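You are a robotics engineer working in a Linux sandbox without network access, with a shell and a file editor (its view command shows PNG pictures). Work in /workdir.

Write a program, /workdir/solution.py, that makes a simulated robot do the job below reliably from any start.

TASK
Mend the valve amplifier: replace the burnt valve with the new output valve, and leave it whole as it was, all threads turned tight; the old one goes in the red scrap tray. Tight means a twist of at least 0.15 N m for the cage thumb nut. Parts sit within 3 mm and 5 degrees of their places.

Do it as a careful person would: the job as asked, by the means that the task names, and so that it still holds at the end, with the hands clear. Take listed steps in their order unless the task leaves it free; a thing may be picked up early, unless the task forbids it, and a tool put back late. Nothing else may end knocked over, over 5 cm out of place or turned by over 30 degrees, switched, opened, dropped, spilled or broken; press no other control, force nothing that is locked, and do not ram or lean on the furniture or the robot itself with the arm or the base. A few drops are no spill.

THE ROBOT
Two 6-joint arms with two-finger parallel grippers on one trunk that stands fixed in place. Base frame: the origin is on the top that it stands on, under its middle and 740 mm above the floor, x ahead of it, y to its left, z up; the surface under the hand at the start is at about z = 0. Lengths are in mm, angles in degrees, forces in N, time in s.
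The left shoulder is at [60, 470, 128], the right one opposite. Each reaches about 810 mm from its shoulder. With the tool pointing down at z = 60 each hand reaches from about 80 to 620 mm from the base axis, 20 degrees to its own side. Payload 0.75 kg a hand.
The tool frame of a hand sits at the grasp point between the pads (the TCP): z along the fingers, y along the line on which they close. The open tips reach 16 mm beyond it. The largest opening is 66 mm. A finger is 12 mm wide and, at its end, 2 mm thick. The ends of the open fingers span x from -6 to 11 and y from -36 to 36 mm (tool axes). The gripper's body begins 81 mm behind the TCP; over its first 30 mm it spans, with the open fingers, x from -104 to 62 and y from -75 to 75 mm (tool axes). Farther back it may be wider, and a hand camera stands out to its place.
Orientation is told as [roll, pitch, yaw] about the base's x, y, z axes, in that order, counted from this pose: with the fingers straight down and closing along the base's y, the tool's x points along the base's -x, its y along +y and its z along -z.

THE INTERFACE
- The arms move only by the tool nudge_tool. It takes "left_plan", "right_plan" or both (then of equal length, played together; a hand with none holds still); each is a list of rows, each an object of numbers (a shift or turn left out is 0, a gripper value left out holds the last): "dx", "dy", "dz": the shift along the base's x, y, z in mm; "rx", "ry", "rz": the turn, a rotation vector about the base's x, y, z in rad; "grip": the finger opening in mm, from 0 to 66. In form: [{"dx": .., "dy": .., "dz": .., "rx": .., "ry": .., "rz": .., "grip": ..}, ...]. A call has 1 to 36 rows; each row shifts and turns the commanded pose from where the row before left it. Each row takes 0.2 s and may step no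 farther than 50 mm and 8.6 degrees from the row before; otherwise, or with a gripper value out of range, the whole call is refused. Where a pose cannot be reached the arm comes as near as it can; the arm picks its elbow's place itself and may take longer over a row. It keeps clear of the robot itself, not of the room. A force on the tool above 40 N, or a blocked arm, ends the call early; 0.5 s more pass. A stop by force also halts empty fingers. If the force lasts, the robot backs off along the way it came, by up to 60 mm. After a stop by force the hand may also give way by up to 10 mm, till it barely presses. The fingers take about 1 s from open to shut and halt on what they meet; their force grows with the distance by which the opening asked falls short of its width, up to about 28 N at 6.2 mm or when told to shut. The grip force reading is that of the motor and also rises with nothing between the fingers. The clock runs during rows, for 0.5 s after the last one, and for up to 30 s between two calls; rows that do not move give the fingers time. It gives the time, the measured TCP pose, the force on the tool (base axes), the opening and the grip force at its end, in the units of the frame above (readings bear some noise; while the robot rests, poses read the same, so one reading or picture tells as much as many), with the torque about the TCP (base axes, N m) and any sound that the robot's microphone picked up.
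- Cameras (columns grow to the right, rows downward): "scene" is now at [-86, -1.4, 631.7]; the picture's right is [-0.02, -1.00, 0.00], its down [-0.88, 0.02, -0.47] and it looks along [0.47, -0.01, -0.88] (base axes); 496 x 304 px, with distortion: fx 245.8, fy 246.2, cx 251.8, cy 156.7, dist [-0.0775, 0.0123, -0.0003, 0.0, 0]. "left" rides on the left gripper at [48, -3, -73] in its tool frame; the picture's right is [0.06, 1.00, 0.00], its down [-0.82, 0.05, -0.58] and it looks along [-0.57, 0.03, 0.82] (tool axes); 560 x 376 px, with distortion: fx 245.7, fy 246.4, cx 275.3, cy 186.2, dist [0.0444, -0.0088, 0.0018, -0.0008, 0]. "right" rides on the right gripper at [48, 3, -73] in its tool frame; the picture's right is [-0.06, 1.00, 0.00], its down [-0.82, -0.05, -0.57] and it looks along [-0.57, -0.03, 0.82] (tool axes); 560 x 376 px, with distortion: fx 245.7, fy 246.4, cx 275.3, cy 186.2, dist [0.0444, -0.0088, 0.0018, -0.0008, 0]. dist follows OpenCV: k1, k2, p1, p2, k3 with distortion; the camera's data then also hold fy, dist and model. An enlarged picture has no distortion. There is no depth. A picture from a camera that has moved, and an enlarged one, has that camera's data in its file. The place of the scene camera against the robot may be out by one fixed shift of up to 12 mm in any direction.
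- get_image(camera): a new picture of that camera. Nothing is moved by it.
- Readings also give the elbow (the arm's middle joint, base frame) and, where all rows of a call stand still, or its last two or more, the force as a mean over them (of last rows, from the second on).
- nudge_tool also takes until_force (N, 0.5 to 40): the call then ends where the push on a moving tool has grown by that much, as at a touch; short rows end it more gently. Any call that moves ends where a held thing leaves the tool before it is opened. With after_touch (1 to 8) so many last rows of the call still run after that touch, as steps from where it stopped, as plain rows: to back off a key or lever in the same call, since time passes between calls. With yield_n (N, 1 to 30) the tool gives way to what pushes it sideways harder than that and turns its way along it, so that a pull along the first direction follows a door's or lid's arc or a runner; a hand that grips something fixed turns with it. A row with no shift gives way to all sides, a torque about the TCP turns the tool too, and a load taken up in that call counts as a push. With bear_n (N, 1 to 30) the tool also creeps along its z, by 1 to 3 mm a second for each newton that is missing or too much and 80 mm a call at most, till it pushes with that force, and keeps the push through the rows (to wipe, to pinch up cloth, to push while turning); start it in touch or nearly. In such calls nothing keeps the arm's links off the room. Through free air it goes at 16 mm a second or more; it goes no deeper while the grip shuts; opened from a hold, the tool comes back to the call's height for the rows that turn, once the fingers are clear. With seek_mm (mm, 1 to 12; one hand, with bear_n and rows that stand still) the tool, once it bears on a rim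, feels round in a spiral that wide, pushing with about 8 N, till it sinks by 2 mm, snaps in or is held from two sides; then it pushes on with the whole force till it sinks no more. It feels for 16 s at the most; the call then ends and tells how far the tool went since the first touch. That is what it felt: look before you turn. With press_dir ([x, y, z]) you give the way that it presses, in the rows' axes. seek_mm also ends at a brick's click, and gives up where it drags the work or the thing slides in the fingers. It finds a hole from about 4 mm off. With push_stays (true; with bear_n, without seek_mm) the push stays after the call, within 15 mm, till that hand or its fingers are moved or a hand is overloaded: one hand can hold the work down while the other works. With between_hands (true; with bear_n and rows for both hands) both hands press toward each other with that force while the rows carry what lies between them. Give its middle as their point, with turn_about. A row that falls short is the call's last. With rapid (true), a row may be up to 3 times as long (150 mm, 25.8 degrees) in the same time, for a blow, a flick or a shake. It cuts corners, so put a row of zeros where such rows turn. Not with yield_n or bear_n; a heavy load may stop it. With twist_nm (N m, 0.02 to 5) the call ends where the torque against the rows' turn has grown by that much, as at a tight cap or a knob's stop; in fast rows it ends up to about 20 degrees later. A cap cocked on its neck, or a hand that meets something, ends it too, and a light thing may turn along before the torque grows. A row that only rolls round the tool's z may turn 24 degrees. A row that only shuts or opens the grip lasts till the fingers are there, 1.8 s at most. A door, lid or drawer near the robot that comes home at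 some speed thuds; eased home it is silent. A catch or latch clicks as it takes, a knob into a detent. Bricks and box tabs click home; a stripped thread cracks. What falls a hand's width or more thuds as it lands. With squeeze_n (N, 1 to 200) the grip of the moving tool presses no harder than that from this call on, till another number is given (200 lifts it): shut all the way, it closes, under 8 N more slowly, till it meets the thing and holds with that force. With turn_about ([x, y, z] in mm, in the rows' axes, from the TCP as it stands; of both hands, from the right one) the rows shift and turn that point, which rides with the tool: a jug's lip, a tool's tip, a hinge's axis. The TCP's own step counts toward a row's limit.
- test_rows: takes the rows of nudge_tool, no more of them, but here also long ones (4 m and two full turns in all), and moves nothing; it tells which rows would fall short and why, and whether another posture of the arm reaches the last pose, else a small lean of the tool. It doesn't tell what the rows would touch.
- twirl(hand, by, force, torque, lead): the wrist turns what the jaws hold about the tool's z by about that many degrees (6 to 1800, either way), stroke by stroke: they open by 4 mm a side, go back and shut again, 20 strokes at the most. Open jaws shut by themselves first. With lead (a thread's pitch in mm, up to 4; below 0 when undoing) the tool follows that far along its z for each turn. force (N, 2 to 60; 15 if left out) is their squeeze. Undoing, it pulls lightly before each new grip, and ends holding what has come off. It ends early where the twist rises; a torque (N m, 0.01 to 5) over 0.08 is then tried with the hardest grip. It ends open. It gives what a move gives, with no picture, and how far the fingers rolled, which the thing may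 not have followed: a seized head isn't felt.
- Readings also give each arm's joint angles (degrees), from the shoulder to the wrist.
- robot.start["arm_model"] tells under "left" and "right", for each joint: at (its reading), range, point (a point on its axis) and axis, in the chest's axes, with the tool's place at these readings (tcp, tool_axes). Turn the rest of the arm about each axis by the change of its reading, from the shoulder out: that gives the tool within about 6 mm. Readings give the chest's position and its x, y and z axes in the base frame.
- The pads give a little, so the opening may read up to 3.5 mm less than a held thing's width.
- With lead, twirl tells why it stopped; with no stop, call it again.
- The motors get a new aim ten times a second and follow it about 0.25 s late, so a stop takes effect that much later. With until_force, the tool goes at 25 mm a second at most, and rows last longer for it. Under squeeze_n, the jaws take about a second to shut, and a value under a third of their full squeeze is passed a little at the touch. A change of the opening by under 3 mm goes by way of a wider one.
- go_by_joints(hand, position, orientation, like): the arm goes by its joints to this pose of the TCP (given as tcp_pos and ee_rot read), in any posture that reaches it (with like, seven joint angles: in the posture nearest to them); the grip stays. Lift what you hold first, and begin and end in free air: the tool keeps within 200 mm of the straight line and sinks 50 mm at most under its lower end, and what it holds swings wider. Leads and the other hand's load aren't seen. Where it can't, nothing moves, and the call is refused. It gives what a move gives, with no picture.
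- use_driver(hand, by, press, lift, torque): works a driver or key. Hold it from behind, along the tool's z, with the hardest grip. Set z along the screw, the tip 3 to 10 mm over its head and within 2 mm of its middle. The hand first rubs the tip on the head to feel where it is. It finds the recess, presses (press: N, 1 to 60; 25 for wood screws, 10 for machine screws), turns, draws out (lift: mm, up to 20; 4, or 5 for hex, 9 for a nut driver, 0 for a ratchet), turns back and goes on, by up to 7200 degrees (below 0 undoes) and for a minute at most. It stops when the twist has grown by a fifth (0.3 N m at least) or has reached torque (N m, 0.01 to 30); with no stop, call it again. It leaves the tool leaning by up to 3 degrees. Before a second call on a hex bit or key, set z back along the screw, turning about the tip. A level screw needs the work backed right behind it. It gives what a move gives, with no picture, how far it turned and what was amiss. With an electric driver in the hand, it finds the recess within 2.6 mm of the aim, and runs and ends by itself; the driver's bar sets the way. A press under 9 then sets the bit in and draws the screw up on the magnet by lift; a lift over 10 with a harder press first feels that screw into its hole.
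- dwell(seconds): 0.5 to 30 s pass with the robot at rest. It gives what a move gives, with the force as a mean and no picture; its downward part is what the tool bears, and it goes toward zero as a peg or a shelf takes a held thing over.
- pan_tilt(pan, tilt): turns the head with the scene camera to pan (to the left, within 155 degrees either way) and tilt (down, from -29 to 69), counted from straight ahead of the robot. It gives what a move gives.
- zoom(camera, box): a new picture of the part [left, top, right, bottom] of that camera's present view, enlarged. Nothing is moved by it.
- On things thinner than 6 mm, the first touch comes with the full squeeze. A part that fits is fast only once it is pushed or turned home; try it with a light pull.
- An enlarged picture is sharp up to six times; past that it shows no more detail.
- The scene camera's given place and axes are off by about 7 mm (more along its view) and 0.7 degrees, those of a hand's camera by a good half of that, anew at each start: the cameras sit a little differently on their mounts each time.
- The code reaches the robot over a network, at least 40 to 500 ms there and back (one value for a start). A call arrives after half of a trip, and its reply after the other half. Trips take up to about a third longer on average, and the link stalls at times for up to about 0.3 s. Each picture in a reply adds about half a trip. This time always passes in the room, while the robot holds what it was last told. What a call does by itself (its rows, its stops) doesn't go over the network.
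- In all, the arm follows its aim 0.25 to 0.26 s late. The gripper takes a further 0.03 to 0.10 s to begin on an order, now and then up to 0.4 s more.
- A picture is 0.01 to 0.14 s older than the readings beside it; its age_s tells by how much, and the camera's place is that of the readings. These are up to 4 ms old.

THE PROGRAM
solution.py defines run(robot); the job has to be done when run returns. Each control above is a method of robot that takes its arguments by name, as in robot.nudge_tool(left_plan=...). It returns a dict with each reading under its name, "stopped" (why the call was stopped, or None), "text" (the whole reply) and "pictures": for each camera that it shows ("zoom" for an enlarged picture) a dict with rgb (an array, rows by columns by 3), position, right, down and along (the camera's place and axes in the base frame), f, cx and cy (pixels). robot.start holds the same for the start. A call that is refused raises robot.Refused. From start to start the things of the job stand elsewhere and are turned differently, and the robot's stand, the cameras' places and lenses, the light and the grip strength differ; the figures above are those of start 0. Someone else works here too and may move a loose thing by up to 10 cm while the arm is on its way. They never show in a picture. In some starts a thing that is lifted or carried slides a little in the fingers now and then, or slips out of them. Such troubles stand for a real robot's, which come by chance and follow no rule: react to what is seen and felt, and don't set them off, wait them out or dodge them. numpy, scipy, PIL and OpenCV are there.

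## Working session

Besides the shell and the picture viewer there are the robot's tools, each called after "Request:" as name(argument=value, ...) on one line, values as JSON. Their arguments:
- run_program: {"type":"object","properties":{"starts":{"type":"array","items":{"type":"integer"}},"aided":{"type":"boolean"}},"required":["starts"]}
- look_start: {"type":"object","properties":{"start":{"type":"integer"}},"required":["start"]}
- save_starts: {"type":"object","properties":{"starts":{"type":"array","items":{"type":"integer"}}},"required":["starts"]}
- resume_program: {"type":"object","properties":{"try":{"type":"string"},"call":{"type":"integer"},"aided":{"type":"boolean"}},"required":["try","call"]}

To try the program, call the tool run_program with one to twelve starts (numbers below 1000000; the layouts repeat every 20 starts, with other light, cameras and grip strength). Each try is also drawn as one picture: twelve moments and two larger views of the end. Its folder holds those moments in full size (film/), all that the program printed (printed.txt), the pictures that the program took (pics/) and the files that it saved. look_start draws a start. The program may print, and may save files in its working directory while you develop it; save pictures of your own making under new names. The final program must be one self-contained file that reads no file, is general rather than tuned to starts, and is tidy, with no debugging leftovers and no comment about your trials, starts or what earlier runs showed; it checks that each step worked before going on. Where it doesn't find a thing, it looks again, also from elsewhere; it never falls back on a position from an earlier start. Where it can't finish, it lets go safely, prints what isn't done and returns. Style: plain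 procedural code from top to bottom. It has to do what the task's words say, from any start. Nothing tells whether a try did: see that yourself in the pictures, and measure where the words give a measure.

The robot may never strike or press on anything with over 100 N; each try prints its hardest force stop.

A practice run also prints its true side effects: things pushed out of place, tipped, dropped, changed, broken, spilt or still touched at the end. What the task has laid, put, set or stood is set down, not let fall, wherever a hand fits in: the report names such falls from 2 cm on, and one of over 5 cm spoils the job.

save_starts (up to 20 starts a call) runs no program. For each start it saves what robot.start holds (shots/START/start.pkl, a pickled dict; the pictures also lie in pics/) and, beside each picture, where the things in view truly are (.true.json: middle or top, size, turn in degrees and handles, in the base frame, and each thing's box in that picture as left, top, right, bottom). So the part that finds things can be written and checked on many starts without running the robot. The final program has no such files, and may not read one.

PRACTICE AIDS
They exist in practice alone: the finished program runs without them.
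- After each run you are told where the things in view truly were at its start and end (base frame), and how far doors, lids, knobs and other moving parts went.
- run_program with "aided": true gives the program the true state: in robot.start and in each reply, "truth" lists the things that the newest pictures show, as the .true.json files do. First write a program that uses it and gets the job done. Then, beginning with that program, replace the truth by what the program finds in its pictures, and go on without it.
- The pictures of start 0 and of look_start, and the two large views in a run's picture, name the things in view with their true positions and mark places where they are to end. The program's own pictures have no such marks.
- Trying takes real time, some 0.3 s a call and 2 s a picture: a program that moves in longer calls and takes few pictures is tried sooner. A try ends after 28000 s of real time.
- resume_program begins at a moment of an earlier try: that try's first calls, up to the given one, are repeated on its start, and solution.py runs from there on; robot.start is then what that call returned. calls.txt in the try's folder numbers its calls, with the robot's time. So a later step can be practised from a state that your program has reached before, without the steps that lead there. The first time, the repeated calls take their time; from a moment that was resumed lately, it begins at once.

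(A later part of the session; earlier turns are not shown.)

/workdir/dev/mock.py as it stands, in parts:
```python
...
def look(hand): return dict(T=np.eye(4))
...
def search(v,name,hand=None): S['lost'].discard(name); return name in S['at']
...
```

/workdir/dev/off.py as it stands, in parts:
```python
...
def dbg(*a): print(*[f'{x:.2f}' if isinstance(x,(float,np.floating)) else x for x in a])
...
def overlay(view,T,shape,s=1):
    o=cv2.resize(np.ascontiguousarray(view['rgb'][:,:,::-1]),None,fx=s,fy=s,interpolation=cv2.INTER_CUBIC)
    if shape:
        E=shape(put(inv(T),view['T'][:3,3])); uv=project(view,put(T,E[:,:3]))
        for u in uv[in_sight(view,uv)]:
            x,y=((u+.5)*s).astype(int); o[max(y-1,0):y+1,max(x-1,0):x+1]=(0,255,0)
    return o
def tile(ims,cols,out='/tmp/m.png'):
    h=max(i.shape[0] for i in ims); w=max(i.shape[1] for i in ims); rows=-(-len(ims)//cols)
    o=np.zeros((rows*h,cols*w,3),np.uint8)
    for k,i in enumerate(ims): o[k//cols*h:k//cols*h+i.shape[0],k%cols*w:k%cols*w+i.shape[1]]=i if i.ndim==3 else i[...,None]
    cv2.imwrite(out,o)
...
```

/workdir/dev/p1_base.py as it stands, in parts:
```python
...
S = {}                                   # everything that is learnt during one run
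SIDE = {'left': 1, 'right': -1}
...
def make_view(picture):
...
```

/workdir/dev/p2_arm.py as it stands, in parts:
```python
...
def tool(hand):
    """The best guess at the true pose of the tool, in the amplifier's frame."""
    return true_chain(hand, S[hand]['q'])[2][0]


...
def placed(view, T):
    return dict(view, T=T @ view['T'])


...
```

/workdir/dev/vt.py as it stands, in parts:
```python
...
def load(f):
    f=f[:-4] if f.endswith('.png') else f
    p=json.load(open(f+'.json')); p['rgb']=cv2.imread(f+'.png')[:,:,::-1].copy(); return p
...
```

View /tmp/m.png

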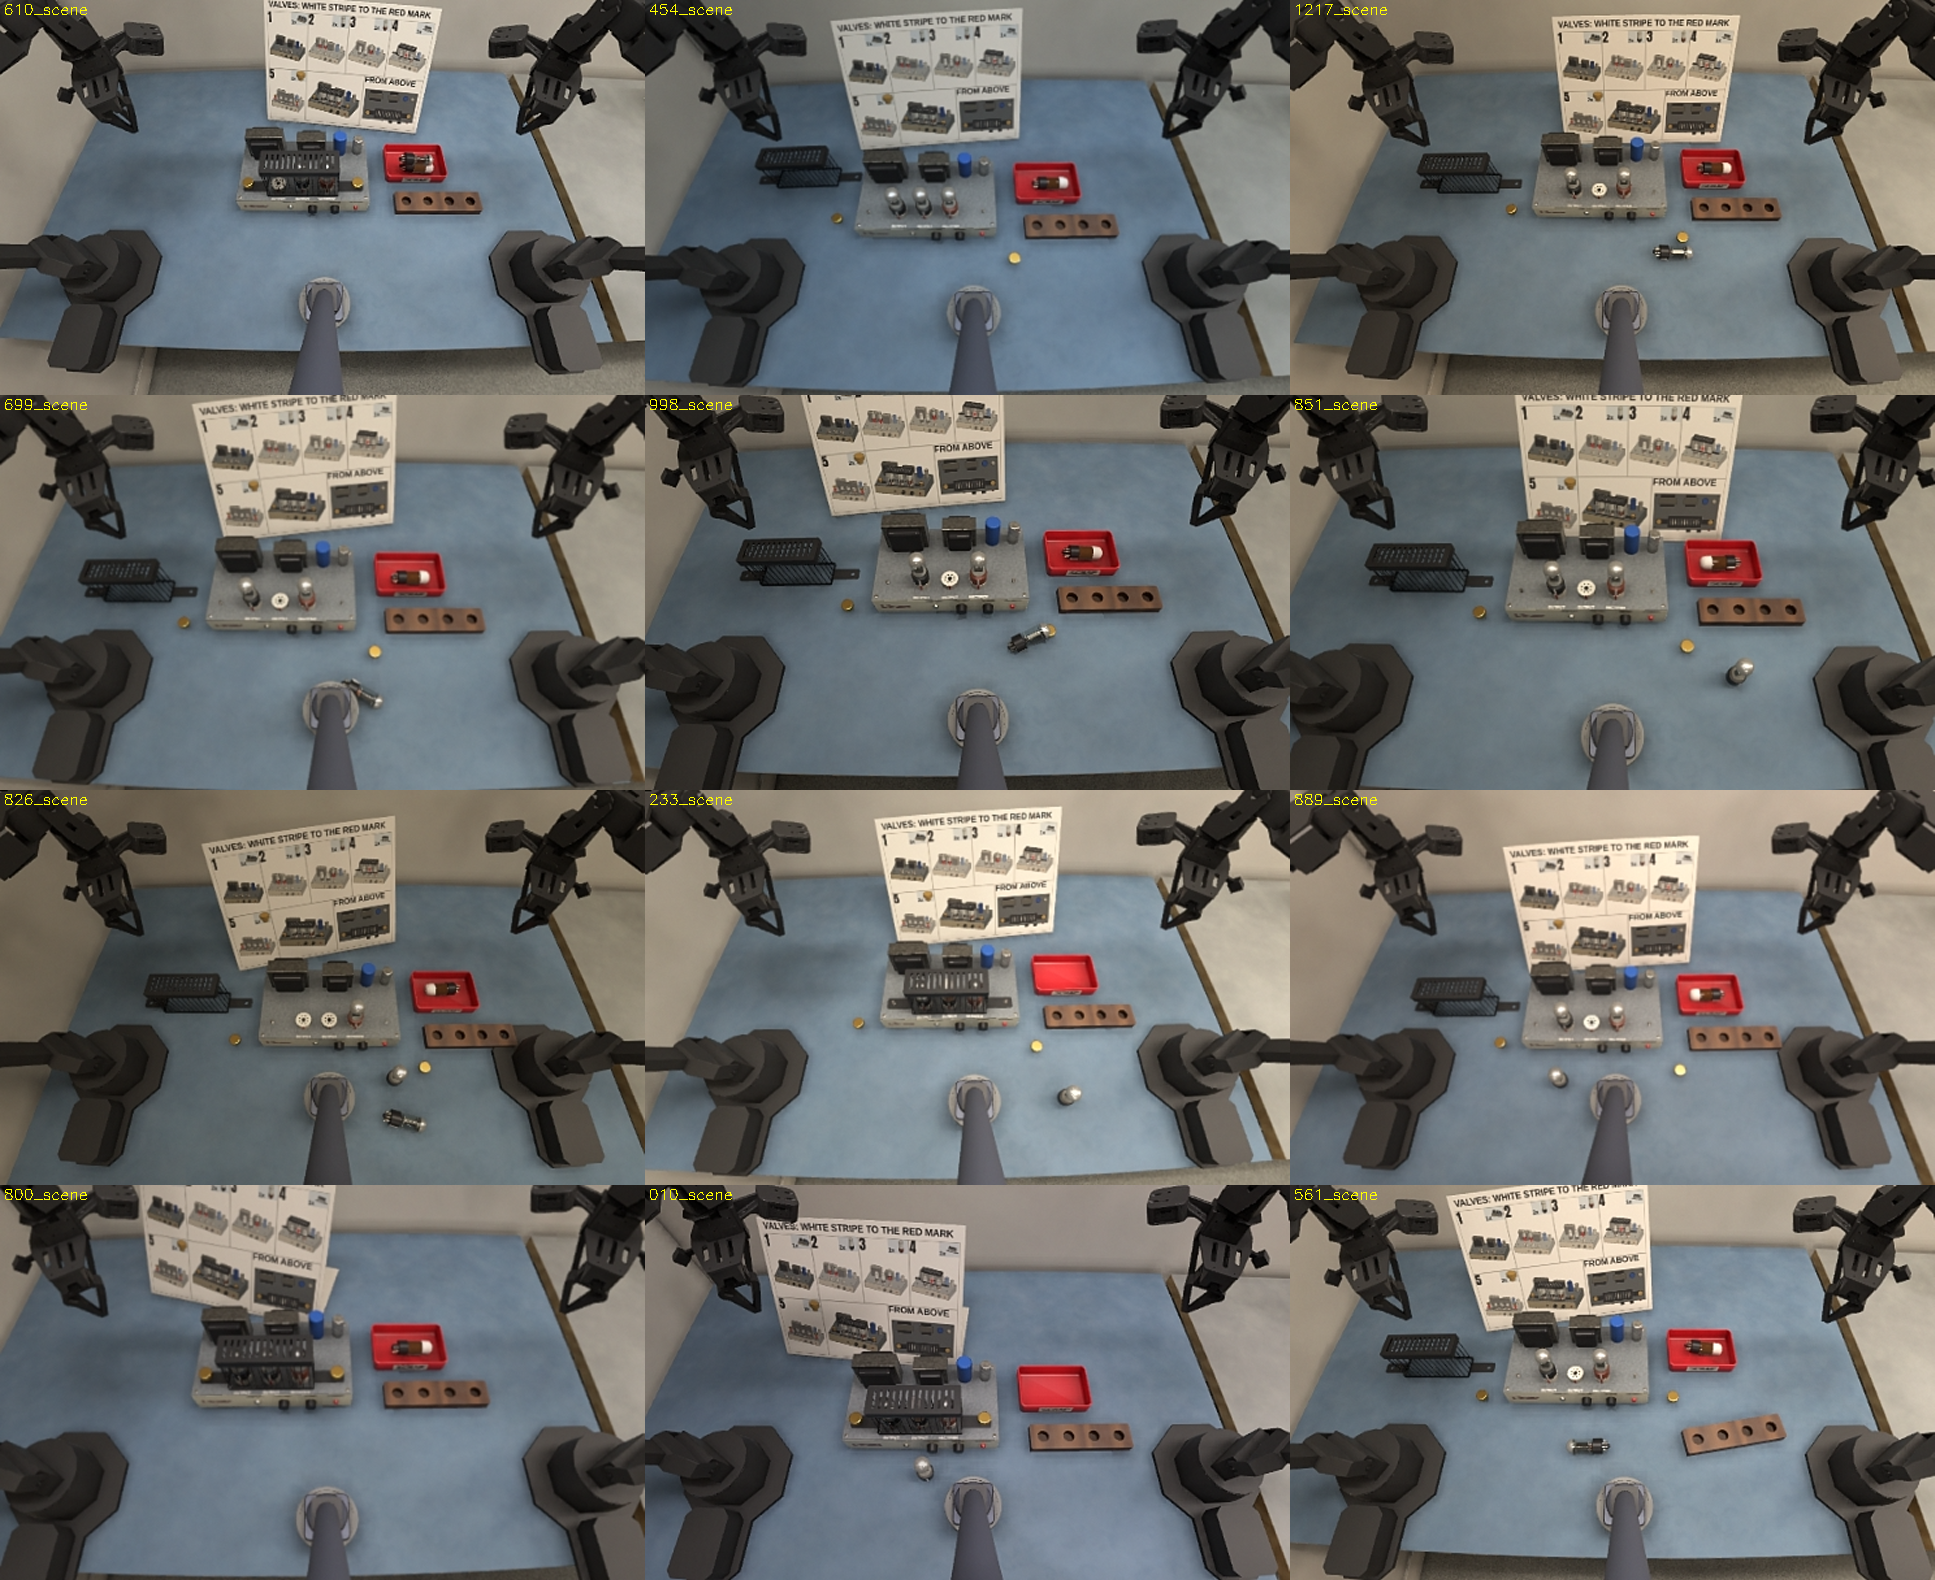

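```bash
cd /workdir; for s in 1 2 13; do echo "== $s"; sed -n '/STEP fitting/,/STEP putting the cage/p' runs/024_start$s/dbg.txt | grep -av "valve at\|nut at\|cage at\|tray at\|survey\|bearing\|settled\|travel" | cut -c1-200 | head -32; done
```

```text
== 1
[306] STEP fitting the new valve 613.20
[315] stripe 53 2.66 160.23 145
[315] valve [-137.84   61.57   -0.06] tilt [ 0.18 -0.35] yaw 53.9 [([81.0, -270.0, 50.0], -28.0, 96), ([-138.0, 61.0, 43.0], -36.0, 0)]
[315] take new valve left [-137.08   60.46   73.94] tilt [ 0.18 -0.35] yaw -36.1
[317] sight new valve score 0.50 n 124 x [ 0.14 -2.04 -1.28] [-0.9   0.05 -0.01]
[319] sight new valve score 0.57 n 124 x [-0.18  0.05  0.29] [-1.01 -0.61  0.  ]
[327] shut left t 649.50 [-137.14   59.85   72.82] tilt [-1.67 -1.06] yaw -35.7 F [1.2, -4.5, 2.7] T [0.09, -0.03, -0.03] gap 27.40 gf 32.90 q6 45.20
[328] pull left t 651.10 [-136.62   58.71   78.82] tilt [-1.94 -1.12] yaw -35.7 F [0.2, -0.2, -5.5] T [-0.08, 0.01, -0.06] gap 27.40 gf 32.90 q6 45.20
[330] hold new valve score 0.69 n 93 x [ 0.28 -0.06  0.24] [-0.39  1.67  0.  ]
[332] hold new valve score 0.63 n 93 x [ 0.02  0.03 -0.1 ] [-0.09  0.    0.  ]
[339] hold new valve score 0.65 n 93 x [ 0.   -0.02 -0.03] [-0.03  0.02  0.  ]
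[340] [([81.0, -270.0, 50.0], -28.0, 96), ([0.0, 1.0, 120.0], -90.0, 0)]
[343] touched left 2 [-0.03  0.68 -3.56  0.3   0.17  0.02] [0.4, -1.4, 2.3]
[344]    >> nudge_tool heard: snap | STOPPED None
[344] press left t 675.60 [ -0.16  -2.12 128.86] tilt [-1.87  0.4 ] yaw -89.7 F [-0.5, -1.6, 6.0] T [-0.01, -0.14, 0.09] gap 27.40 gf 33.10 q6 -25.90
[345] press left t 676.80 [ -0.23  -2.22 128.9 ] tilt [-1.38  0.29] yaw -89.7 F [-0.7, -1.9, 3.4] T [-0.24, 0.29, -0.13] gap 27.40 gf 32.90 q6 -25.80
[346] press left t 678.00 [ -0.34  -2.04 128.81] tilt [-1.68 -0.01] yaw -89.8 F [2.5, -10.1, 13.0] T [0.21, 0.46, 0.08] gap 27.40 gf 33.30 q6 -25.70
[347] hold new valve score 0.66 n 94 x [-0.17 -0.    0.11] [ 0.2   0.   -0.01]
[347] above -2.33 ['heard: snap'] [([81.0, -270.0, 50.0], -28.0, 96), ([0.0, 0.0, 100.0], -90.0, 0)]
[350] STEP putting the cage back 683.20
== 2
[185] STEP fitting the new valve 447.40
[200] stripe 343 1.03 71.92 143
[202] sight new valve score 0.71 n 127 x [ 0.24 -1.15  0.67] [-0.28  0.18  0.  ]
[203] stripe 200 2.15 97.81 130
[203] valve [-160.52   37.74    0.56] tilt [0.24 0.25] yaw -160.1 [([0.0, 54.0, 100.0], -90.0, 0), ([-160.0, 38.0, 43.0], 111.0, 0)]
[203] take new valve left [-160.71   38.84   74.57] tilt [0.24 0.25] yaw 109.9
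[205] sight new valve score 0.78 n 125 x [-0.18  0.37 -0.12] [-0.08  0.25  0.  ]
[207] sight new valve score 0.73 n 125 x [ 0.21 -0.62  1.02] [ 0.13 -0.01 -0.  ]
[209] shut left t 482.80 [-160.45   39.97   73.65] tilt [0.56 0.4 ] yaw 109.7 F [-2.0, 1.3, 1.8] T [-0.02, 0.02, 0.07] gap 27.50 gf 32.90 q6 -155.60
[210] pull left t 484.40 [-160.05   38.2    80.44] tilt [0.37 0.32] yaw 109.7 F [0.0, 1.3, -4.5] T [-0.1, 0.03, 0.01] gap 27.50 gf 33.10 q6 -155.60
[212] hold new valve score 0.61 n 91 x [ 0.44 -0.13 -0.82] [-0.13 -0.75  0.  ]
[214] hold new valve score 0.60 n 96 x [-1.58  0.28  2.02] [-0.16  1.77 -0.01]
[217] hold new valve score 0.59 n 98 x [-0.68  0.07  0.84] [ 0.1   0.63 -0.01]
[218] [([0.0, 54.0, 100.0], -90.0, 0), ([0.0, 1.0, 120.0], -88.0, 1)]
[221] touched left 2 [-0.21  0.1  -4.68  0.18  0.06  0.08] [0.9, -0.4, 2.5]
[222]    >> nudge_tool heard: snap | STOPPED None
[222] press left t 507.60 [ -0.35  -1.11 130.67] tilt [-2.16  0.32] yaw -90.3 F [2.2, -5.5, 6.4] T [0.21, 0.05, -0.06] gap 27.50 gf 33.40 q6 -20.20
[223] press left t 508.90 [ -0.05  -1.91 130.46] tilt [-2.05  0.32] yaw -90.4 F [-1.8, 1.3, 6.1] T [-0.15, 0.02, -0.08] gap 27.50 gf 33.00 q6 -20.20
[224] press left t 510.20 [  0.05  -2.21 130.46] tilt [-2.15  0.32] yaw -90.4 F [3.4, -12.9, 8.7] T [0.19, 0.12, -0.09] gap 27.50 gf 33.00 q6 -20.20
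[225] hold new valve score 0.64 n 94 x [ 0.91 -0.03  1.43] [ 0.12 -0.04 -0.  ]
[225] above -2.50 ['heard: snap'] [([0.0, 54.0, 100.0], -90.0, 0), ([0.0, 0.0, 100.0], -88.0, 1)]
[228] STEP putting the cage back 515.70
== 13
[182] STEP fitting the new valve 474.70
[197] stripe 318 0.98 44.63 144
[199] sight new valve score 0.63 n 127 x [-0.4   1.3  -0.13] [ 0.03  0.44 -0.  ]
[200] stripe 68 0.96 46.62 130
[202] sight new valve score 0.70 n 127 x [0.15 0.32 0.36] [ 0.16  0.49 -0.  ]
[203] stripe 162 2.07 140.37 129
[203] valve [-136.94 -213.2     0.18] tilt [-0.04  0.4 ] yaw 162.2 [([0.0, 54.0, 100.0], -90.0, 0), ([-136.0, -214.0, 43.0], 74.0, 0)]
[203] take new valve right [-135.71 -212.03   74.2 ] tilt [-16.84  11.24] yaw -122.8
[205] sight new valve score 0.62 n 137 x [-0.67 -0.29 -0.01] [-0.23  0.11  0.  ]
[207] sight new valve score 0.60 n 137 x [-0.1  -0.88 -1.07] [-0.11 -0.06  0.  ]
[210] shut right t 519.70 [-136.91 -213.02   72.28] tilt [-17.05  11.41] yaw -122.9 F [1.0, 1.8, 4.6] T [0.11, -0.07, -0.04] gap 27.20 gf 32.80 q6 -162.10
[211] pull right t 521.40 [-137.52 -212.84   76.45] tilt [-17.31  11.74] yaw -122.8 F [-0.5, 0.5, -4.7] T [0.09, -0.08, 0.0] gap 27.20 gf 33.60 q6 -162.10
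[212] pull right t 522.80 [-139.61 -213.55   79.97] tilt [-16.81  12.13] yaw -123.2 F [2.3, 8.2, -0.5] T [-0.09, 0.0, 0.07] gap 27.20 gf 33.20 q6 -161.90
[214] hold new valve score 0.54 n 109 x [-0.5   0.02  0.13] [-0.24  0.64  0.09]
[216] hold new valve score 0.66 n 109 x [-2.65 -0.06 -0.37] [  0.17 -10.28   0.01]
[223] hold new valve score 0.61 n 109 x [-0.   -0.02  0.03] [-0.08  0.02  0.01]
[227] hold new valve score 0.58 n 109 x [-0.1  -0.02  0.25] [-0.05  0.26  0.01]
[231] [([0.0, 54.0, 100.0], -90.0, 0), ([-2.0, -8.0, 120.0], -90.0, 10)]
[233] touched right 6 [  0.48   0.93 -12.71  -1.08   0.27   0.03] [5.5, 18.2, 5.2]
[236] hold new valve score 0.61 n 109 x [-0.02 -0.06 -0.04] [-0.06 -0.01  0.01]
[243] hold new valve score 0.59 n 109 x [ 0.05 -0.06 -0.08] [-0.08 -0.13  0.02]
[249] [([0.0, 54.0, 100.0], -90.0, 0), ([-3.0, -8.0, 122.0], -90.0, 10)]
[251] touched right 6 [ -0.16  -1.63 -12.59  -1.04   0.24  -0.14] [4.7, 13.4, 8.1]
[254] hold new valve score 0.58 n 111 x [ 2.47 -0.02  0.89] [ 0.08 10.81 -0.11]
[261] hold new valve score 0.60 n 110 x [-0.06  0.03 -0.26] [ 0.18  0.22 -0.07]
[261] [([0.0, 54.0, 100.0], -90.0, 0), ([0.0, -3.0, 120.0], -85.0, 1)]
[264] touched right 2 [ 0.29 -2.03 -7.4  -0.75  0.16  0.07] [1.9, 8.6, 7.9]
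[265]    >> nudge_tool heard: snap | STOPPED None
[265] press right t 608.90 [ -1.09  -2.23 129.03] tilt [20.74 -5.85] yaw 75.2 F [4.0, 10.0, 5.1] T [-0.14, 0.16, 0.22] gap 27.20 gf 33.00 q6 -4.70
[266] press right t 610.20 [ -1.1   -2.13 129.03] tilt [20.61 -5.93] yaw 75.2 F [0.1, -0.5, 0.3] T [0.44, 0.05, 0.16] gap 27.20 gf 33.30 q6 -4.60
[267] press right t 611.60 [ -1.09  -2.22 129.01] tilt [20.32 -5.85] yaw 75.2 F [-0.1, 1.7, 1.0] T [0.52, -0.06, 0.11] gap 27.20 gf 32.50 q6 -4.60
[268] hold new valve score 0.65 n 110 x [-2.05  0.09 -1.43] [ -0.06 -12.68   0.07]
```

```bash
cd /workdir; for s in 3 4 5; do echo "== $s"; sed -n '/STEP fitting/,/TROUBLE/p' runs/024_start$s/dbg.txt | grep -av "valve at\|nut at\|cage at\|tray at\|survey\|bearing\|settled\|travel" | cut -c1-190 | head -44; done
```

```text
== 3
[472] STEP fitting the new valve 660.00
[487] stripe 327 1.00 57.17 143
[490] sight new valve score 0.72 n 127 x [ 0.86  0.82 -0.31] [0.11 0.54 0.  ]
[491] stripe 179 1.10 67.44 129
[493] sight new valve score 0.71 n 127 x [-0.9  -0.57  0.1 ] [-0.08  0.03  0.  ]
[494] stripe 233 1.93 99.36 129
[494] valve [-138.51  -41.29   -0.32] tilt [0.11 0.23] yaw -126.8 [([0.0, 54.0, 100.0], -90.0, 0), ([-138.0, -42.0, 43.0], 144.0, 0)]
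[494] take new valve left [-139.42  -40.53   73.69] tilt [0.11 0.23] yaw 143.2
[496] sight new valve score 0.79 n 125 x [0.83 0.34 0.42] [-0.13  0.17  0.  ]
[499] sight new valve score 0.74 n 124 x [ 0.24  0.22 -0.08] [ 0.08  0.03 -0.  ]
[502] shut left t 702.40 [-137.81  -39.41   74.52] tilt [-0.19  0.32] yaw 143.2 F [-0.1, -0.1, 4.4] T [-0.05, 0.0, 0.02] gap 27.40 gf 33.30 q6 -138.80
[503] pull left t 703.80 [-137.87  -40.13   79.05] tilt [-0.27  0.38] yaw 143.1 F [-0.9, -1.2, -3.9] T [-0.04, 0.08, 0.03] gap 27.40 gf 33.00 q6 -138.90
[504] pull left t 704.80 [-137.34  -40.18   82.45] tilt [-0.61  0.16] yaw 143.2 F [0.7, -6.2, -2.7] T [-0.1, 0.06, -0.07] gap 27.40 gf 32.40 q6 -138.80
[506] hold new valve score 0.62 n 91 x [-0.16 -0.1  -0.16] [-0.37 -0.17 -0.  ]
[508] hold new valve score 0.65 n 90 x [ 0.56  0.07 -0.99] [-0.15 -0.19 -0.  ]
[514] hold new valve score 0.65 n 91 x [-0.01  0.03  0.06] [-0.2   0.02 -0.  ]
[516] [([0.0, 54.0, 100.0], -90.0, 0), ([1.0, 0.0, 117.0], -79.0, 1)]
[518] touched left 6 [ -0.68   1.09 -13.42   0.7    0.18  -0.1 ] [2.1, -2.1, 13.3]
[521] hold new valve score 0.62 n 93 x [-0.08 -0.02  0.06] [ 0.24  1.2  -0.01]
[525] hold new valve score 0.64 n 93 x [ 0.04 -0.   -0.06] [ 0.01 -0.01 -0.  ]
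[525] [([0.0, 54.0, 100.0], -90.0, 0), ([0.0, 0.0, 118.0], -79.0, 1)]
[527] touched left 6 [ -0.53   0.68 -13.71   0.75   0.33  -0.13] [1.5, -4.4, 11.9]
[530] hold new valve score 0.64 n 93 x [-0.   -0.   -0.01] [ 0.12  0.65 -0.01]
[535] hold new valve score 0.61 n 94 x [-0.01 -0.04 -0.02] [ 0.23 -0.1  -0.  ]
[537] [([0.0, 54.0, 100.0], -90.0, 0), ([1.0, -1.0, 117.0], -74.0, 1)]
[539] touched left 6 [ -0.09   0.93 -13.59   0.4    0.15  -0.04] [2.9, -4.1, 11.3]
[542] hold new valve score 0.60 n 98 x [-0.02  0.01  0.06] [ 0.08  1.39 -0.  ]
[546] hold new valve score 0.60 n 98 x [-0.03  0.    0.  ] [ 0.01  0.03 -0.  ]
[546] [([0.0, 54.0, 100.0], -90.0, 0), ([1.0, 0.0, 117.0], -84.0, 1)]
[548] touched left 6 [  0.6   -0.16 -11.29   0.52   0.01   0.1 ] [1.9, -6.8, 9.5]
[551] hold new valve score 0.63 n 98 x [ 0.03  0.01 -0.04] [-0.   -0.03  0.  ]
[558] hold new valve score 0.64 n 98 x [ 0.01 -0.02  0.  ] [ 0.07 -0.02 -0.  ]
[563] [([0.0, 54.0, 100.0], -90.0, 0), ([-1.0, -1.0, 118.0], -79.0, 1)]
[565] touched left 6 [ -0.6    1.68 -13.45   0.7    0.36   0.1 ] [1.7, -1.6, 13.9]
[568] hold new valve score 0.65 n 99 x [ 0.05  0.03 -0.06] [-0.15  1.95  0.01]
[575] hold new valve score 0.64 n 99 x [-0.  0.  0.] [-0.08  0.09  0.01]
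[581] [([0.0, 54.0, 100.0], -90.0, 0), ([2.0, -1.0, 117.0], -79.0, 1)]
[583] touched left 6 [ -2.05   3.08 -15.24   1.27   0.59   0.  ] [3.2, -4.7, 12.3]
[586] hold new valve score 0.65 n 99 x [-0.01 -0.    0.01] [-0.03  0.07  0.  ]
[592] [([0.0, 54.0, 100.0], -90.0, 0), ([-1.0, 1.0, 118.0], -74.0, 1)]
[594] touched left 6 [ -0.45   1.64 -13.57   0.83   0.36  -0.09] [1.8, -4.1, 11.6]
[597] hold new valve score 0.63 n 101 x [ 0.01 -0.   -0.01] [ 0.07  0.97 -0.01]
[604] hold new valve score 0.61 n 101 x [-0.07  0.03  0.13] [ 0.05  0.   -0.01]
[604] [([0.0, 54.0, 100.0], -90.0, 0), ([-1.0, -2.0, 118.0], -84.0, 1)]
== 4
[179] STEP fitting the new valve 374.10
[194] stripe 8 1.93 148.89 143
[194] valve [-142.25   -6.28   -0.11] tilt [ 0.54 -0.16] yaw 8.1 [([0.0, 54.0, 100.0], -90.0, 0), ([-142.0, -7.0, 43.0], -83.0, 0)]
[194] take new valve left [-142.24   -8.46   73.88] tilt [ 0.54 -0.16] yaw -81.9
[196] sight new valve score 0.58 n 125 x [-0.28 -0.73  0.26] [-0.25  0.35  0.  ]
[201] sight new valve score 0.54 n 126 x [ 0.32 -0.23  0.08] [-0.26  0.08  0.  ]
[209] shut left t 401.80 [-142.15   -9.24   76.45] tilt [-0.35  0.26] yaw -81.9 F [0.7, -1.5, 5.7] T [0.13, 0.02, 0.0] gap 27.40 gf 32.60 q6 7.30
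[210] pull left t 403.20 [-142.24   -9.96   82.07] tilt [-0.45  0.27] yaw -81.9 F [-0.2, 0.0, -3.2] T [-0.11, -0.03, 0.0] gap 27.40 gf 33.00 q6 7.30
[212] hold new valve score 0.64 n 93 x [ 0.75 -0.   -1.72] [ 0.05 -0.8   0.  ]
[214] hold new valve score 0.73 n 85 x [-1.38  0.08  0.75] [-0.4  -5.65 -0.  ]
[216] hold new valve score 0.72 n 85 x [-0.11 -0.02  0.14] [-0.05  0.07 -0.01]
[216] [([0.0, 54.0, 100.0], -90.0, 0), ([0.0, 4.0, 119.0], -91.0, 6)]
[218] touched left 6 [  0.24   1.09 -14.17   0.76   0.24   0.14] [-0.1, -3.7, 14.5]
[221] hold new valve score 0.68 n 86 x [ 0.11 -0.01 -0.24] [ 0.05  0.75 -0.  ]
[224] [([0.0, 54.0, 100.0], -90.0, 0), ([-1.0, 4.0, 118.0], -92.0, 7)]
[226] touched left 6 [  0.58   0.88 -14.19   0.74   0.15  -0.  ] [2.0, -3.1, 13.9]
[229] hold new valve score 0.64 n 88 x [ 0.25  0.02 -0.4 ] [ 0.02  0.49 -0.  ]
[233] hold new valve score 0.66 n 88 x [-0.42  0.05  0.46] [0.07 0.57 0.  ]
[236] [([0.0, 54.0, 100.0], -90.0, 0), ([-1.0, 3.0, 119.0], -87.0, 7)]
[238] touched left 6 [  0.16   0.88 -14.03   0.84   0.27  -0.02] [0.7, -1.0, 11.1]
[241] hold new valve score 0.60 n 90 x [ 0.55 -0.01 -0.71] [ 0.03  0.7  -0.  ]
[247] [([0.0, 54.0, 100.0], -90.0, 0), ([1.0, 4.0, 118.0], -97.0, 8)]
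[249] touched left 6 [  0.54   1.86 -14.47   1.12   0.19   0.02] [0.1, -4.6, 15.7]
[252] hold new valve score 0.60 n 90 x [ 0.05  0.   -0.08] [0.1  1.29 0.  ]
[257] hold new valve score 0.59 n 90 x [-0.02 -0.   -0.01] [ 0.01 -0.07  0.  ]
[257] [([0.0, 54.0, 100.0], -90.0, 0), ([-1.0, 5.0, 118.0], -92.0, 9)]
[259] touched left 6 [ -0.2    2.94 -14.26   1.01   0.06  -0.02] [0.7, -3.7, 13.5]
[262] hold new valve score 0.60 n 101 x [-1.37 -0.06  1.52] [ 0.19  5.27 -0.01]
[266] hold new valve score 0.60 n 101 x [ 0.02  0.04 -0.09] [ 0.07  0.02 -0.  ]
[266] [([0.0, 54.0, 100.0], -90.0, 0), ([1.0, 4.0, 119.0], -92.0, 7)]
[268] touched left 6 [ -0.29   1.78 -13.36   0.72   0.24  -0.14] [1.0, -3.8, 12.0]
[271] hold new valve score 0.61 n 101 x [-0.09  0.03 -0.03] [0.01 0.9  0.  ]
[275] [([0.0, 54.0, 100.0], -90.0, 0), ([-1.0, 6.0, 120.0], -87.0, 7)]
[277] touched left 6 [ -0.55   2.18 -13.52   0.83   0.27  -0.18] [0.6, -1.1, 10.9]
[280] hold new valve score 0.61 n 101 x [-0.01  0.01 -0.12] [-0.01  0.47  0.  ]
[282] hold new valve score 0.60 n 101 x [-0.01  0.01  0.05] [-0.    0.09  0.  ]
[288] [([0.0, 54.0, 100.0], -90.0, 0), ([0.0, 3.0, 119.0], -97.0, 7)]
[290] touched left 6 [ -0.59   0.85 -13.36   0.55   0.29  -0.11] [0.5, -0.7, 9.2]
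[294] hold new valve score 0.61 n 108 x [ 2.19 -0.09 -1.94] [0.1  6.22 0.  ]
[296] hold new valve score 0.60 n 108 x [-0.03 -0.01  0.06] [-0.04 -0.06  0.01]
[298] touched left -5 [ 1.14  1.12 -1.84  0.84 -0.04 -0.14] [0.1, -2.4, 6.8]
[301] TROUBLE fitting the new valve the new valve does not go into its socket
== 5
[274] STEP fitting the new valve 459.70
[289] stripe 265 1.13 96.73 144
[291] sight new valve score 0.58 n 127 x [-0.59  2.7  -0.14] [0.32 0.2  0.  ]
[292] stripe 101 0.95 50.47 129
[294] sight new valve score 0.65 n 125 x [ 0.3  -0.    0.62] [0.12 0.51 0.  ]
[295] stripe 259 1.73 88.26 127
[295] valve [-161.66 -161.51    0.43] tilt [0.21 0.35] yaw -100.6 [([0.0, 54.0, 100.0], -90.0, 0), ([-160.0, -163.0, 43.0], 174.0, 0)]
[295] take new valve right [-162.68 -161.51   74.44] tilt [0.21 0.35] yaw 169.4
[297] sight new valve score 0.61 n 127 x [-0.99  0.51 -0.94] [ 0.82  0.86 -0.  ]
[299] sight new valve score 0.62 n 125 x [-0.05  0.56  0.79] [0.65 0.86 0.  ]
[303] shut right t 489.70 [-163.04 -160.6    73.65] tilt [1.73 2.09] yaw 169.8 F [-0.5, -3.4, 0.8] T [-0.07, -0.07, 0.0] gap 27.60 gf 32.70 q6 -89.90
[304] pull right t 491.10 [-163.28 -159.88   79.38] tilt [1.86 2.29] yaw 169.9 F [-1.1, 0.0, -4.8] T [0.08, -0.03, -0.04] gap 27.60 gf 33.00 q6 -90.00
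[306] hold new valve score 0.66 n 88 x [-0.21 -0.05 -0.77] [-0.67 -3.69  0.  ]
[309] hold new valve score 0.66 n 87 x [ 0.12 -0.03 -0.43] [ 0.01 -0.    0.  ]
[316] hold new valve score 0.64 n 86 x [-0.14 -0.03  0.27] [-0.01  0.13 -0.  ]
[320] [([0.0, 54.0, 100.0], -90.0, 0), ([0.0, 3.0, 119.0], -85.0, 6)]
[322] touched right 6 [  0.04  -0.95 -14.53  -0.97   0.19   0.05] [-4.8, -10.5, 2.6]
[325] hold new valve score 0.64 n 86 x [ 0.04 -0.12 -0.16] [-0.04 -0.   -0.  ]
[327] [([0.0, 54.0, 100.0], -90.0, 0), ([0.0, 3.0, 118.0], -85.0, 6)]
[329] touched right 6 [  0.07  -0.59 -14.82  -0.97   0.24  -0.05] [2.7, 6.1, 5.5]
[332] hold new valve score 0.64 n 87 x [-0.05 -0.06  0.28] [-0.01  0.02 -0.  ]
[339] hold new valve score 0.67 n 87 x [-0.01  0.01 -0.13] [ 0.08 -0.    0.01]
[342] [([0.0, 54.0, 100.0], -90.0, 0), ([0.0, 2.0, 119.0], -80.0, 6)]
[344] touched right 6 [  0.08  -0.81 -14.49  -1.14   0.28  -0.04] [3.1, 9.6, 9.8]
[347] hold new valve score 0.67 n 86 x [ 0.09  0.03 -0.13] [ 0.09 -0.07  0.01]
[353] hold new valve score 0.65 n 86 x [-0.05  0.07  0.27] [ 0.16 -0.02  0.01]
[355] [([0.0, 54.0, 100.0], -90.0, 0), ([1.0, 4.0, 117.0], -90.0, 6)]
[357] touched right 6 [  0.36   0.17 -14.27  -0.78   0.32  -0.01] [-1.2, -2.3, 8.2]
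[360] hold new valve score 0.66 n 86 x [ 0.04  0.03 -0.21] [0.05 0.01 0.  ]
[366] [([0.0, 54.0, 100.0], -90.0, 0), ([0.0, 3.0, 121.0], -85.0, 6)]
[368] touched right 6 [ -0.52  -0.99 -14.44  -0.93   0.38  -0.01] [1.3, 1.2, 9.0]
[371] hold new valve score 0.67 n 89 x [ 0.   -0.01 -0.03] [0.09 0.02 0.01]
[375] [([0.0, 54.0, 100.0], -90.0, 0), ([2.0, 3.0, 118.0], -85.0, 6)]
[377] touched right 6 [ -0.55  -1.37 -14.43  -0.94   0.31  -0.12] [5.4, 12.1, 9.1]
[380] hold new valve score 0.64 n 86 x [ 0.03  0.   -0.12] [ 0.05 -0.01  0.  ]
[385] hold new valve score 0.67 n 87 x [-0.06 -0.07  0.13] [-0.05  0.07 -0.  ]
[385] [([0.0, 54.0, 100.0], -90.0, 0), ([0.0, 4.0, 119.0], -80.0, 6)]
[387] touched right 6 [ -0.12  -0.75 -14.67  -0.54   0.29   0.15] [3.8, 10.8, 9.2]
[390] hold new valve score 0.66 n 87 x [ 0.05  0.03 -0.11] [ 0.11 -0.11  0.01]
[394] [([0.0, 54.0, 100.0], -90.0, 0), ([0.0, 2.0, 118.0], -90.0, 6)]
[396] touched right 6 [ -0.05  -0.07 -14.45  -0.78   0.37   0.01] [4.0, 9.4, 9.6]
[400] hold new valve score 0.72 n 86 x [-0.16 -0.06  0.09] [ 0.07 -0.05  0.  ]
[403] touched right -5 [-0.61 -0.77 -0.89 -0.45 -0.03 -0.11] [1.1, -1.5, 10.0]
[406] TROUBLE fitting the new valve the new valve does not go into its socket
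```

```bash
cd /workdir; cat > /tmp/a.py <<'EOF'
import cv2,numpy as np
fs=['runs/024_start4/f0212_hold_new_valve0.jpg','runs/024_start4/f0214_hold_new_valve0.jpg','runs/024_start5/f0306_hold_new_valve0.jpg','runs/024_start13/f0214_hold_new_valve0.jpg','runs/024_start13/f0216_hold_new_valve0.jpg','runs/024_start3/f0514_hold_new_valve0.jpg']
ims=[cv2.resize(cv2.imread(f)[90:270,195:365],None,fx=3.6,fy=3.6,interpolation=cv2.INTER_CUBIC) for f in fs]
cv2.imwrite('/tmp/m.png',np.vstack([np.hstack(ims[:3]),np.hstack(ims[3:])]))
EOF
rm -f /tmp/m.png; python3 /tmp/a.py
```

```text
(no output)
```

View /tmp/m.png

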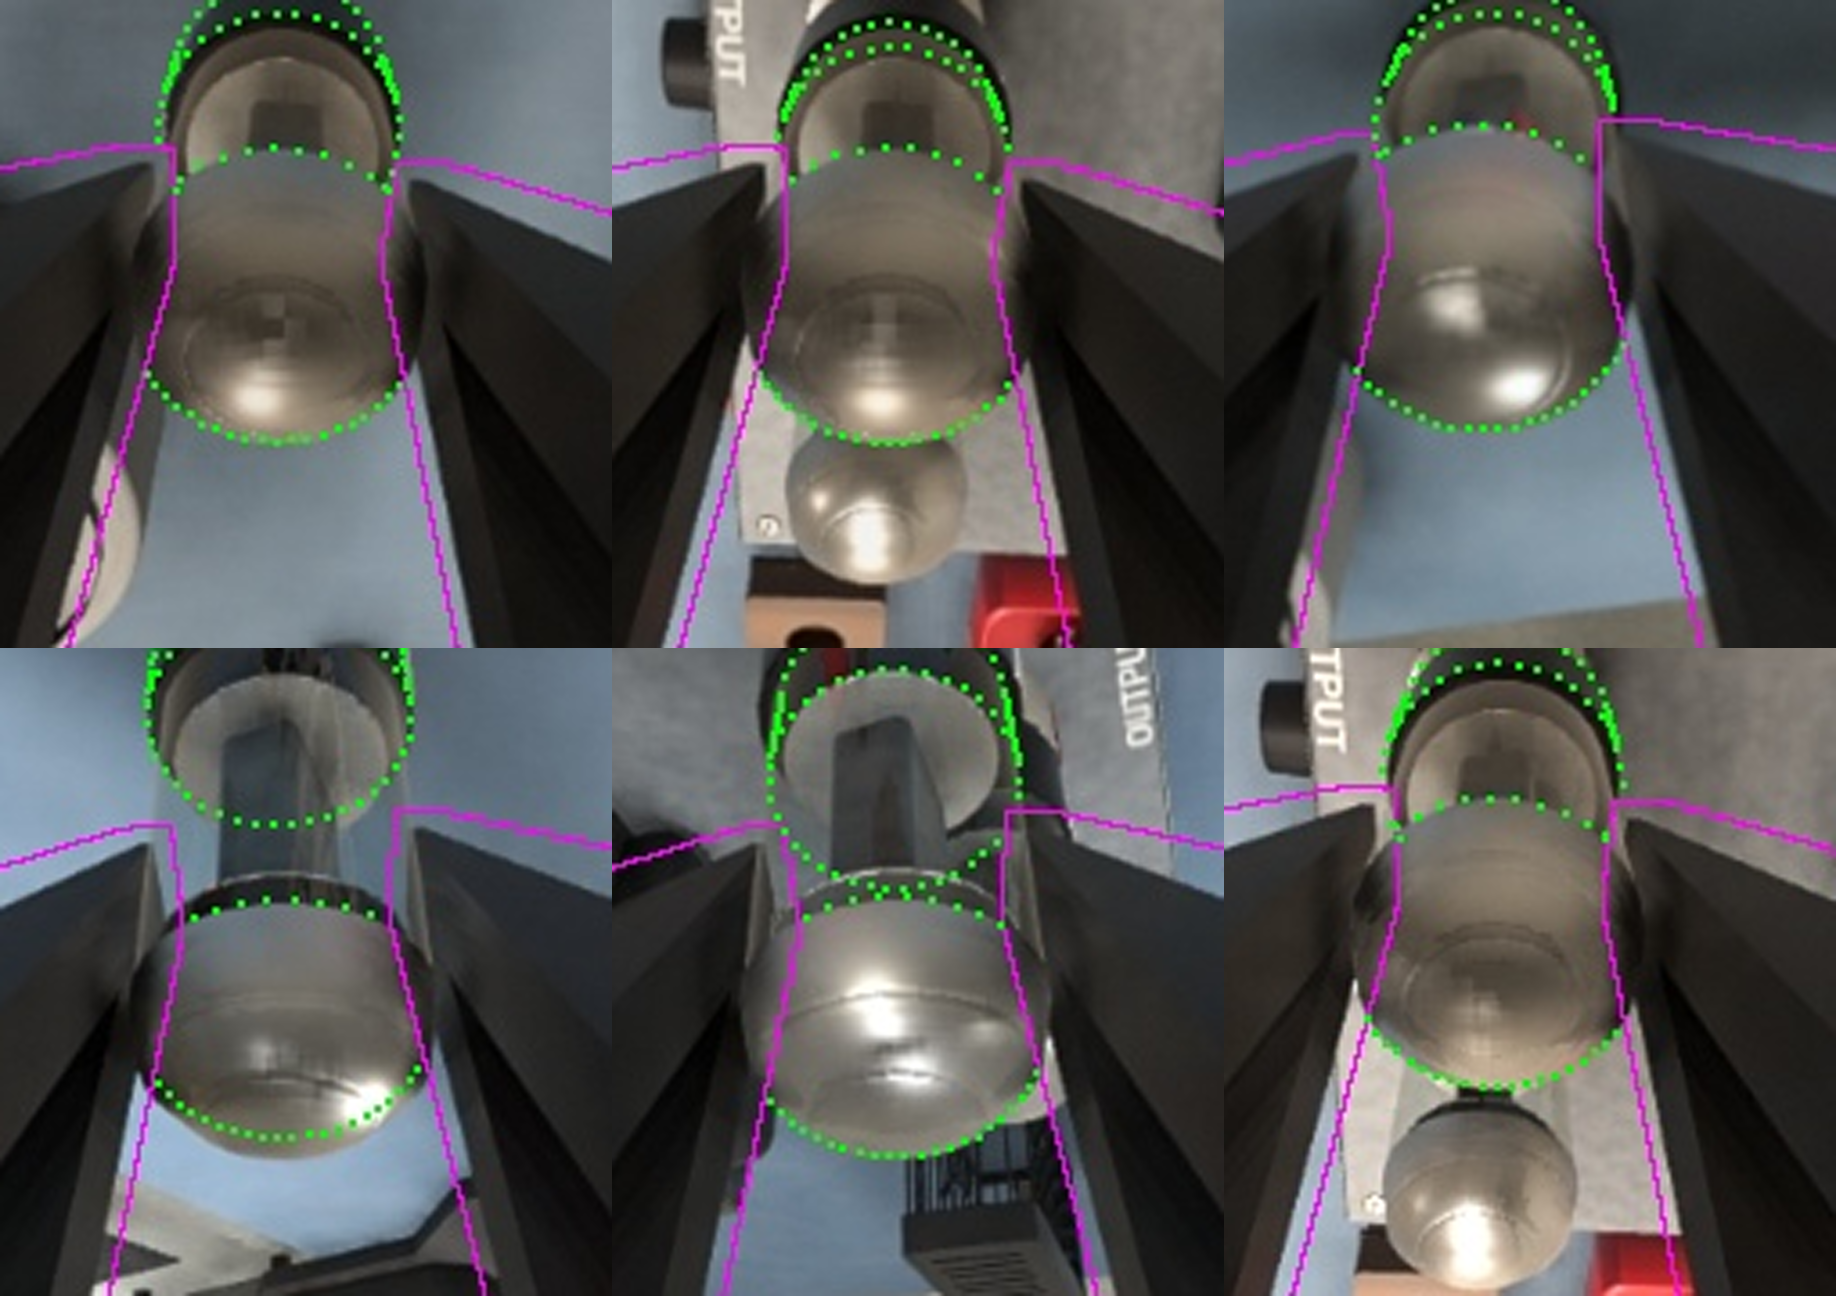

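```bash
cd /workdir; ls runs/024_start3/pics | grep png | awk -F_ '$1+0>=480 && $1+0<=545' | tr '\n' ' '; echo; grep -n "zoom\|get_image" runs/024_start3/calls.txt | sed -n 1,3p; python3 - <<'EOF'
import pickle
L=pickle.load(open('/workdir/runs/024_start3/log.pkl','rb'))
for i in range(484,510):
    n,a,r=L[i]; print(i+1,n,{k:v for k,v in a.items() if 'plan' not in k},{k:p['rgb'].shape for k,p in r['pictures'].items()})
print(L[507][2]['truth'][:2])
EOF
```

```text
480_zoom.png 481_zoom.png 482_zoom.png 483_zoom.png 484_zoom.png 485_zoom.png 487_left.png 488_zoom.png 489_zoom.png 490_zoom.png 491_zoom.png 492_zoom.png 493_zoom.png 494_zoom.png 497_right.png 498_zoom.png 499_zoom.png 500_zoom.png 501_zoom.png 502_zoom.png 503_zoom.png 504_zoom.png 508_left.png 509_zoom.png 510_zoom.png 511_zoom.png 512_zoom.png 513_zoom.png 515_scene.png 516_zoom.png 517_zoom.png 518_zoom.png 519_zoom.png 520_zoom.png 521_zoom.png 522_zoom.png 523_zoom.png 524_zoom.png 525_zoom.png 526_zoom.png 527_zoom.png 528_scene.png 529_zoom.png 532_left.png 533_zoom.png 535_left.png 536_zoom.png 538_left.png 541_left.png 
7:7 7.9 s get_image
8:8 8.8 s zoom
9:9 9.0 s get_image
485 zoom {'camera': 'scene', 'box': [145.76310786107396, 123.35473541071323, 246.2842882064643, 184.96449110627506]} {'zoom': (305, 496, 3)}
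486 get_image {'camera': 'scene'} {'scene': (304, 496, 3)}
487 zoom {'camera': 'scene', 'box': [213.31029808235687, 171.77471770761636, 290.22243456711726, 218.91441426279206]} {'zoom': (305, 496, 3)}
488 nudge_tool {} {}
489 nudge_tool {} {}
490 get_image {'camera': 'left'} {'left': (376, 560, 3)}
491 zoom {'camera': 'left', 'box': [213.2158585877848, 88.41646736159677, 329.8562553309586, 166.73216231772776]} {'zoom': (375, 560, 3)}
492 nudge_tool {} {}
493 get_image {'camera': 'left'} {'left': (376, 560, 3)}
494 zoom {'camera': 'left', 'box': [210.34542654354928, 89.44618776941437, 329.77317187437615, 169.63338820582672]} {'zoom': (375, 560, 3)}
495 nudge_tool {} {}
496 get_image {'camera': 'left'} {'left': (376, 560, 3)}
497 nudge_tool {} {}
498 nudge_tool {} {}
499 get_image {'camera': 'left'} {'left': (376, 560, 3)}
500 nudge_tool {} {}
501 nudge_tool {} {}
502 nudge_tool {'squeeze_n': 200} {}
503 nudge_tool {} {}
504 nudge_tool {} {}
505 nudge_tool {} {}
506 get_image {'camera': 'left'} {'left': (376, 560, 3)}
507 nudge_tool {} {}
508 get_image {'camera': 'left'} {'left': (376, 560, 3)}
509 nudge_tool {} {}
510 nudge_tool {} {}
[{'name': 'valve cage', 'centre': [308.0, 389.0, 48.0], 'size': [272.0, 54.0, 96.0], 'yaw': -90.0, 'tilt': 0, 'foot_top_z': [0.0, 96.0]}, {'name': 'output valve', 'centre': [252.0, 104.0, 100.0], 'size': [32.0, 32.0, 86.0], 'yaw': -90.0, 'tilt': 0, 'foot_top_z': [57.0, 143.0]}]
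```

```bash
cd /workdir; cat >> dev/off.py <<'EOF'
_C={}
def logs(run):
    if run not in _C:
        if len(_C)>1: _C.pop(next(iter(_C)))
        _C[run]=(pickle.load(open(f'/workdir/runs/{run}/log.pkl','rb')),pickle.load(open(f'/workdir/runs/{run}/states.pkl','rb')))
    return _C[run]
def state(run,n):
    import zlib
    b=logs(run)[1][n]
    S.clear(); S.update(pickle.loads(zlib.decompress(b) if b[0]==0x78 else b))
    if S['clutter'] is not None: S['clutter']=S['clutter']*1.
    S.setdefault('heard',[])
    for h in SIDE: S[h].setdefault('nut_height',0.); S[h].setdefault('free_twists',[])
class Replay:
    class Refused(Exception): pass
    def __init__(s,r): s.r=r
    def get_image(s,**k): return s.r
def hand_view(run,n):
    """state before call n, and look() of that call"""
    name,a,r=logs(run)[0][n-1]; state(run,n-1); S['robot']=Replay(r); return a['camera'],look(a['camera'])
def lines(run,pat):
    import re
    return [(int(l[1:l.index(']')]),l.strip()) for l in open(f'/workdir/runs/{run}/dbg.txt') if l[0]=='[' and re.search(pat,l)]
def zoom_view(run,n):
    """the zoom of call n, placed in the amp frame with the state after it"""
    name,a,r=logs(run)[0][n-1]; state(run,n); v=make_view(r['pictures']['zoom']); c=a['camera']
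    if c=='scene': return placed(v,S['scene_fix'])
    return dict(v,T=tool(c)@S[c]['mount'])
def true_at(run,n,name):
    L=logs(run)[0]
    for _,_,r in L[:n][::-1]:
        t=[x for x in r.get('truth',[]) if x['name']==name and 'centre' in x]
        if t: break
    for _,_,r in L[:n][::-1]:
        c=[x for x in r.get('truth',[]) if x['name']=='amplifier chassis']
        if c: break
    c=np.array(c[0]['centre'])*[1,1,0]-[41,0,0]
    return [((np.array(x['centre'])-c).tolist(),x['yaw'],x['tilt']) for x in t]
EOF
cat > /tmp/a.py <<'EOF'
exec(open('/workdir/dev/off.py').read())
ims=[]
for run,n in (('024_start3',491),('024_start3',494),('024_start5',292),('024_start13',200),('024_start13',203),('024_start2',203)):
    v=zoom_view(run,n); ims.append(overlay(v,S['at']['new valve'],valve_shape,1))
for run,n in (('024_start4',216),('024_start3',514),('024_start13',214)):
    h,v=hand_view(run,n); ims.append(cv2.resize(v['rgb'][50:175,186:372,::-1],None,fx=3,fy=3,interpolation=cv2.INTER_CUBIC))
tile(ims,3)
EOF
rm -f /tmp/m.png; python3 /tmp/a.py
```

```text
(no output)
```

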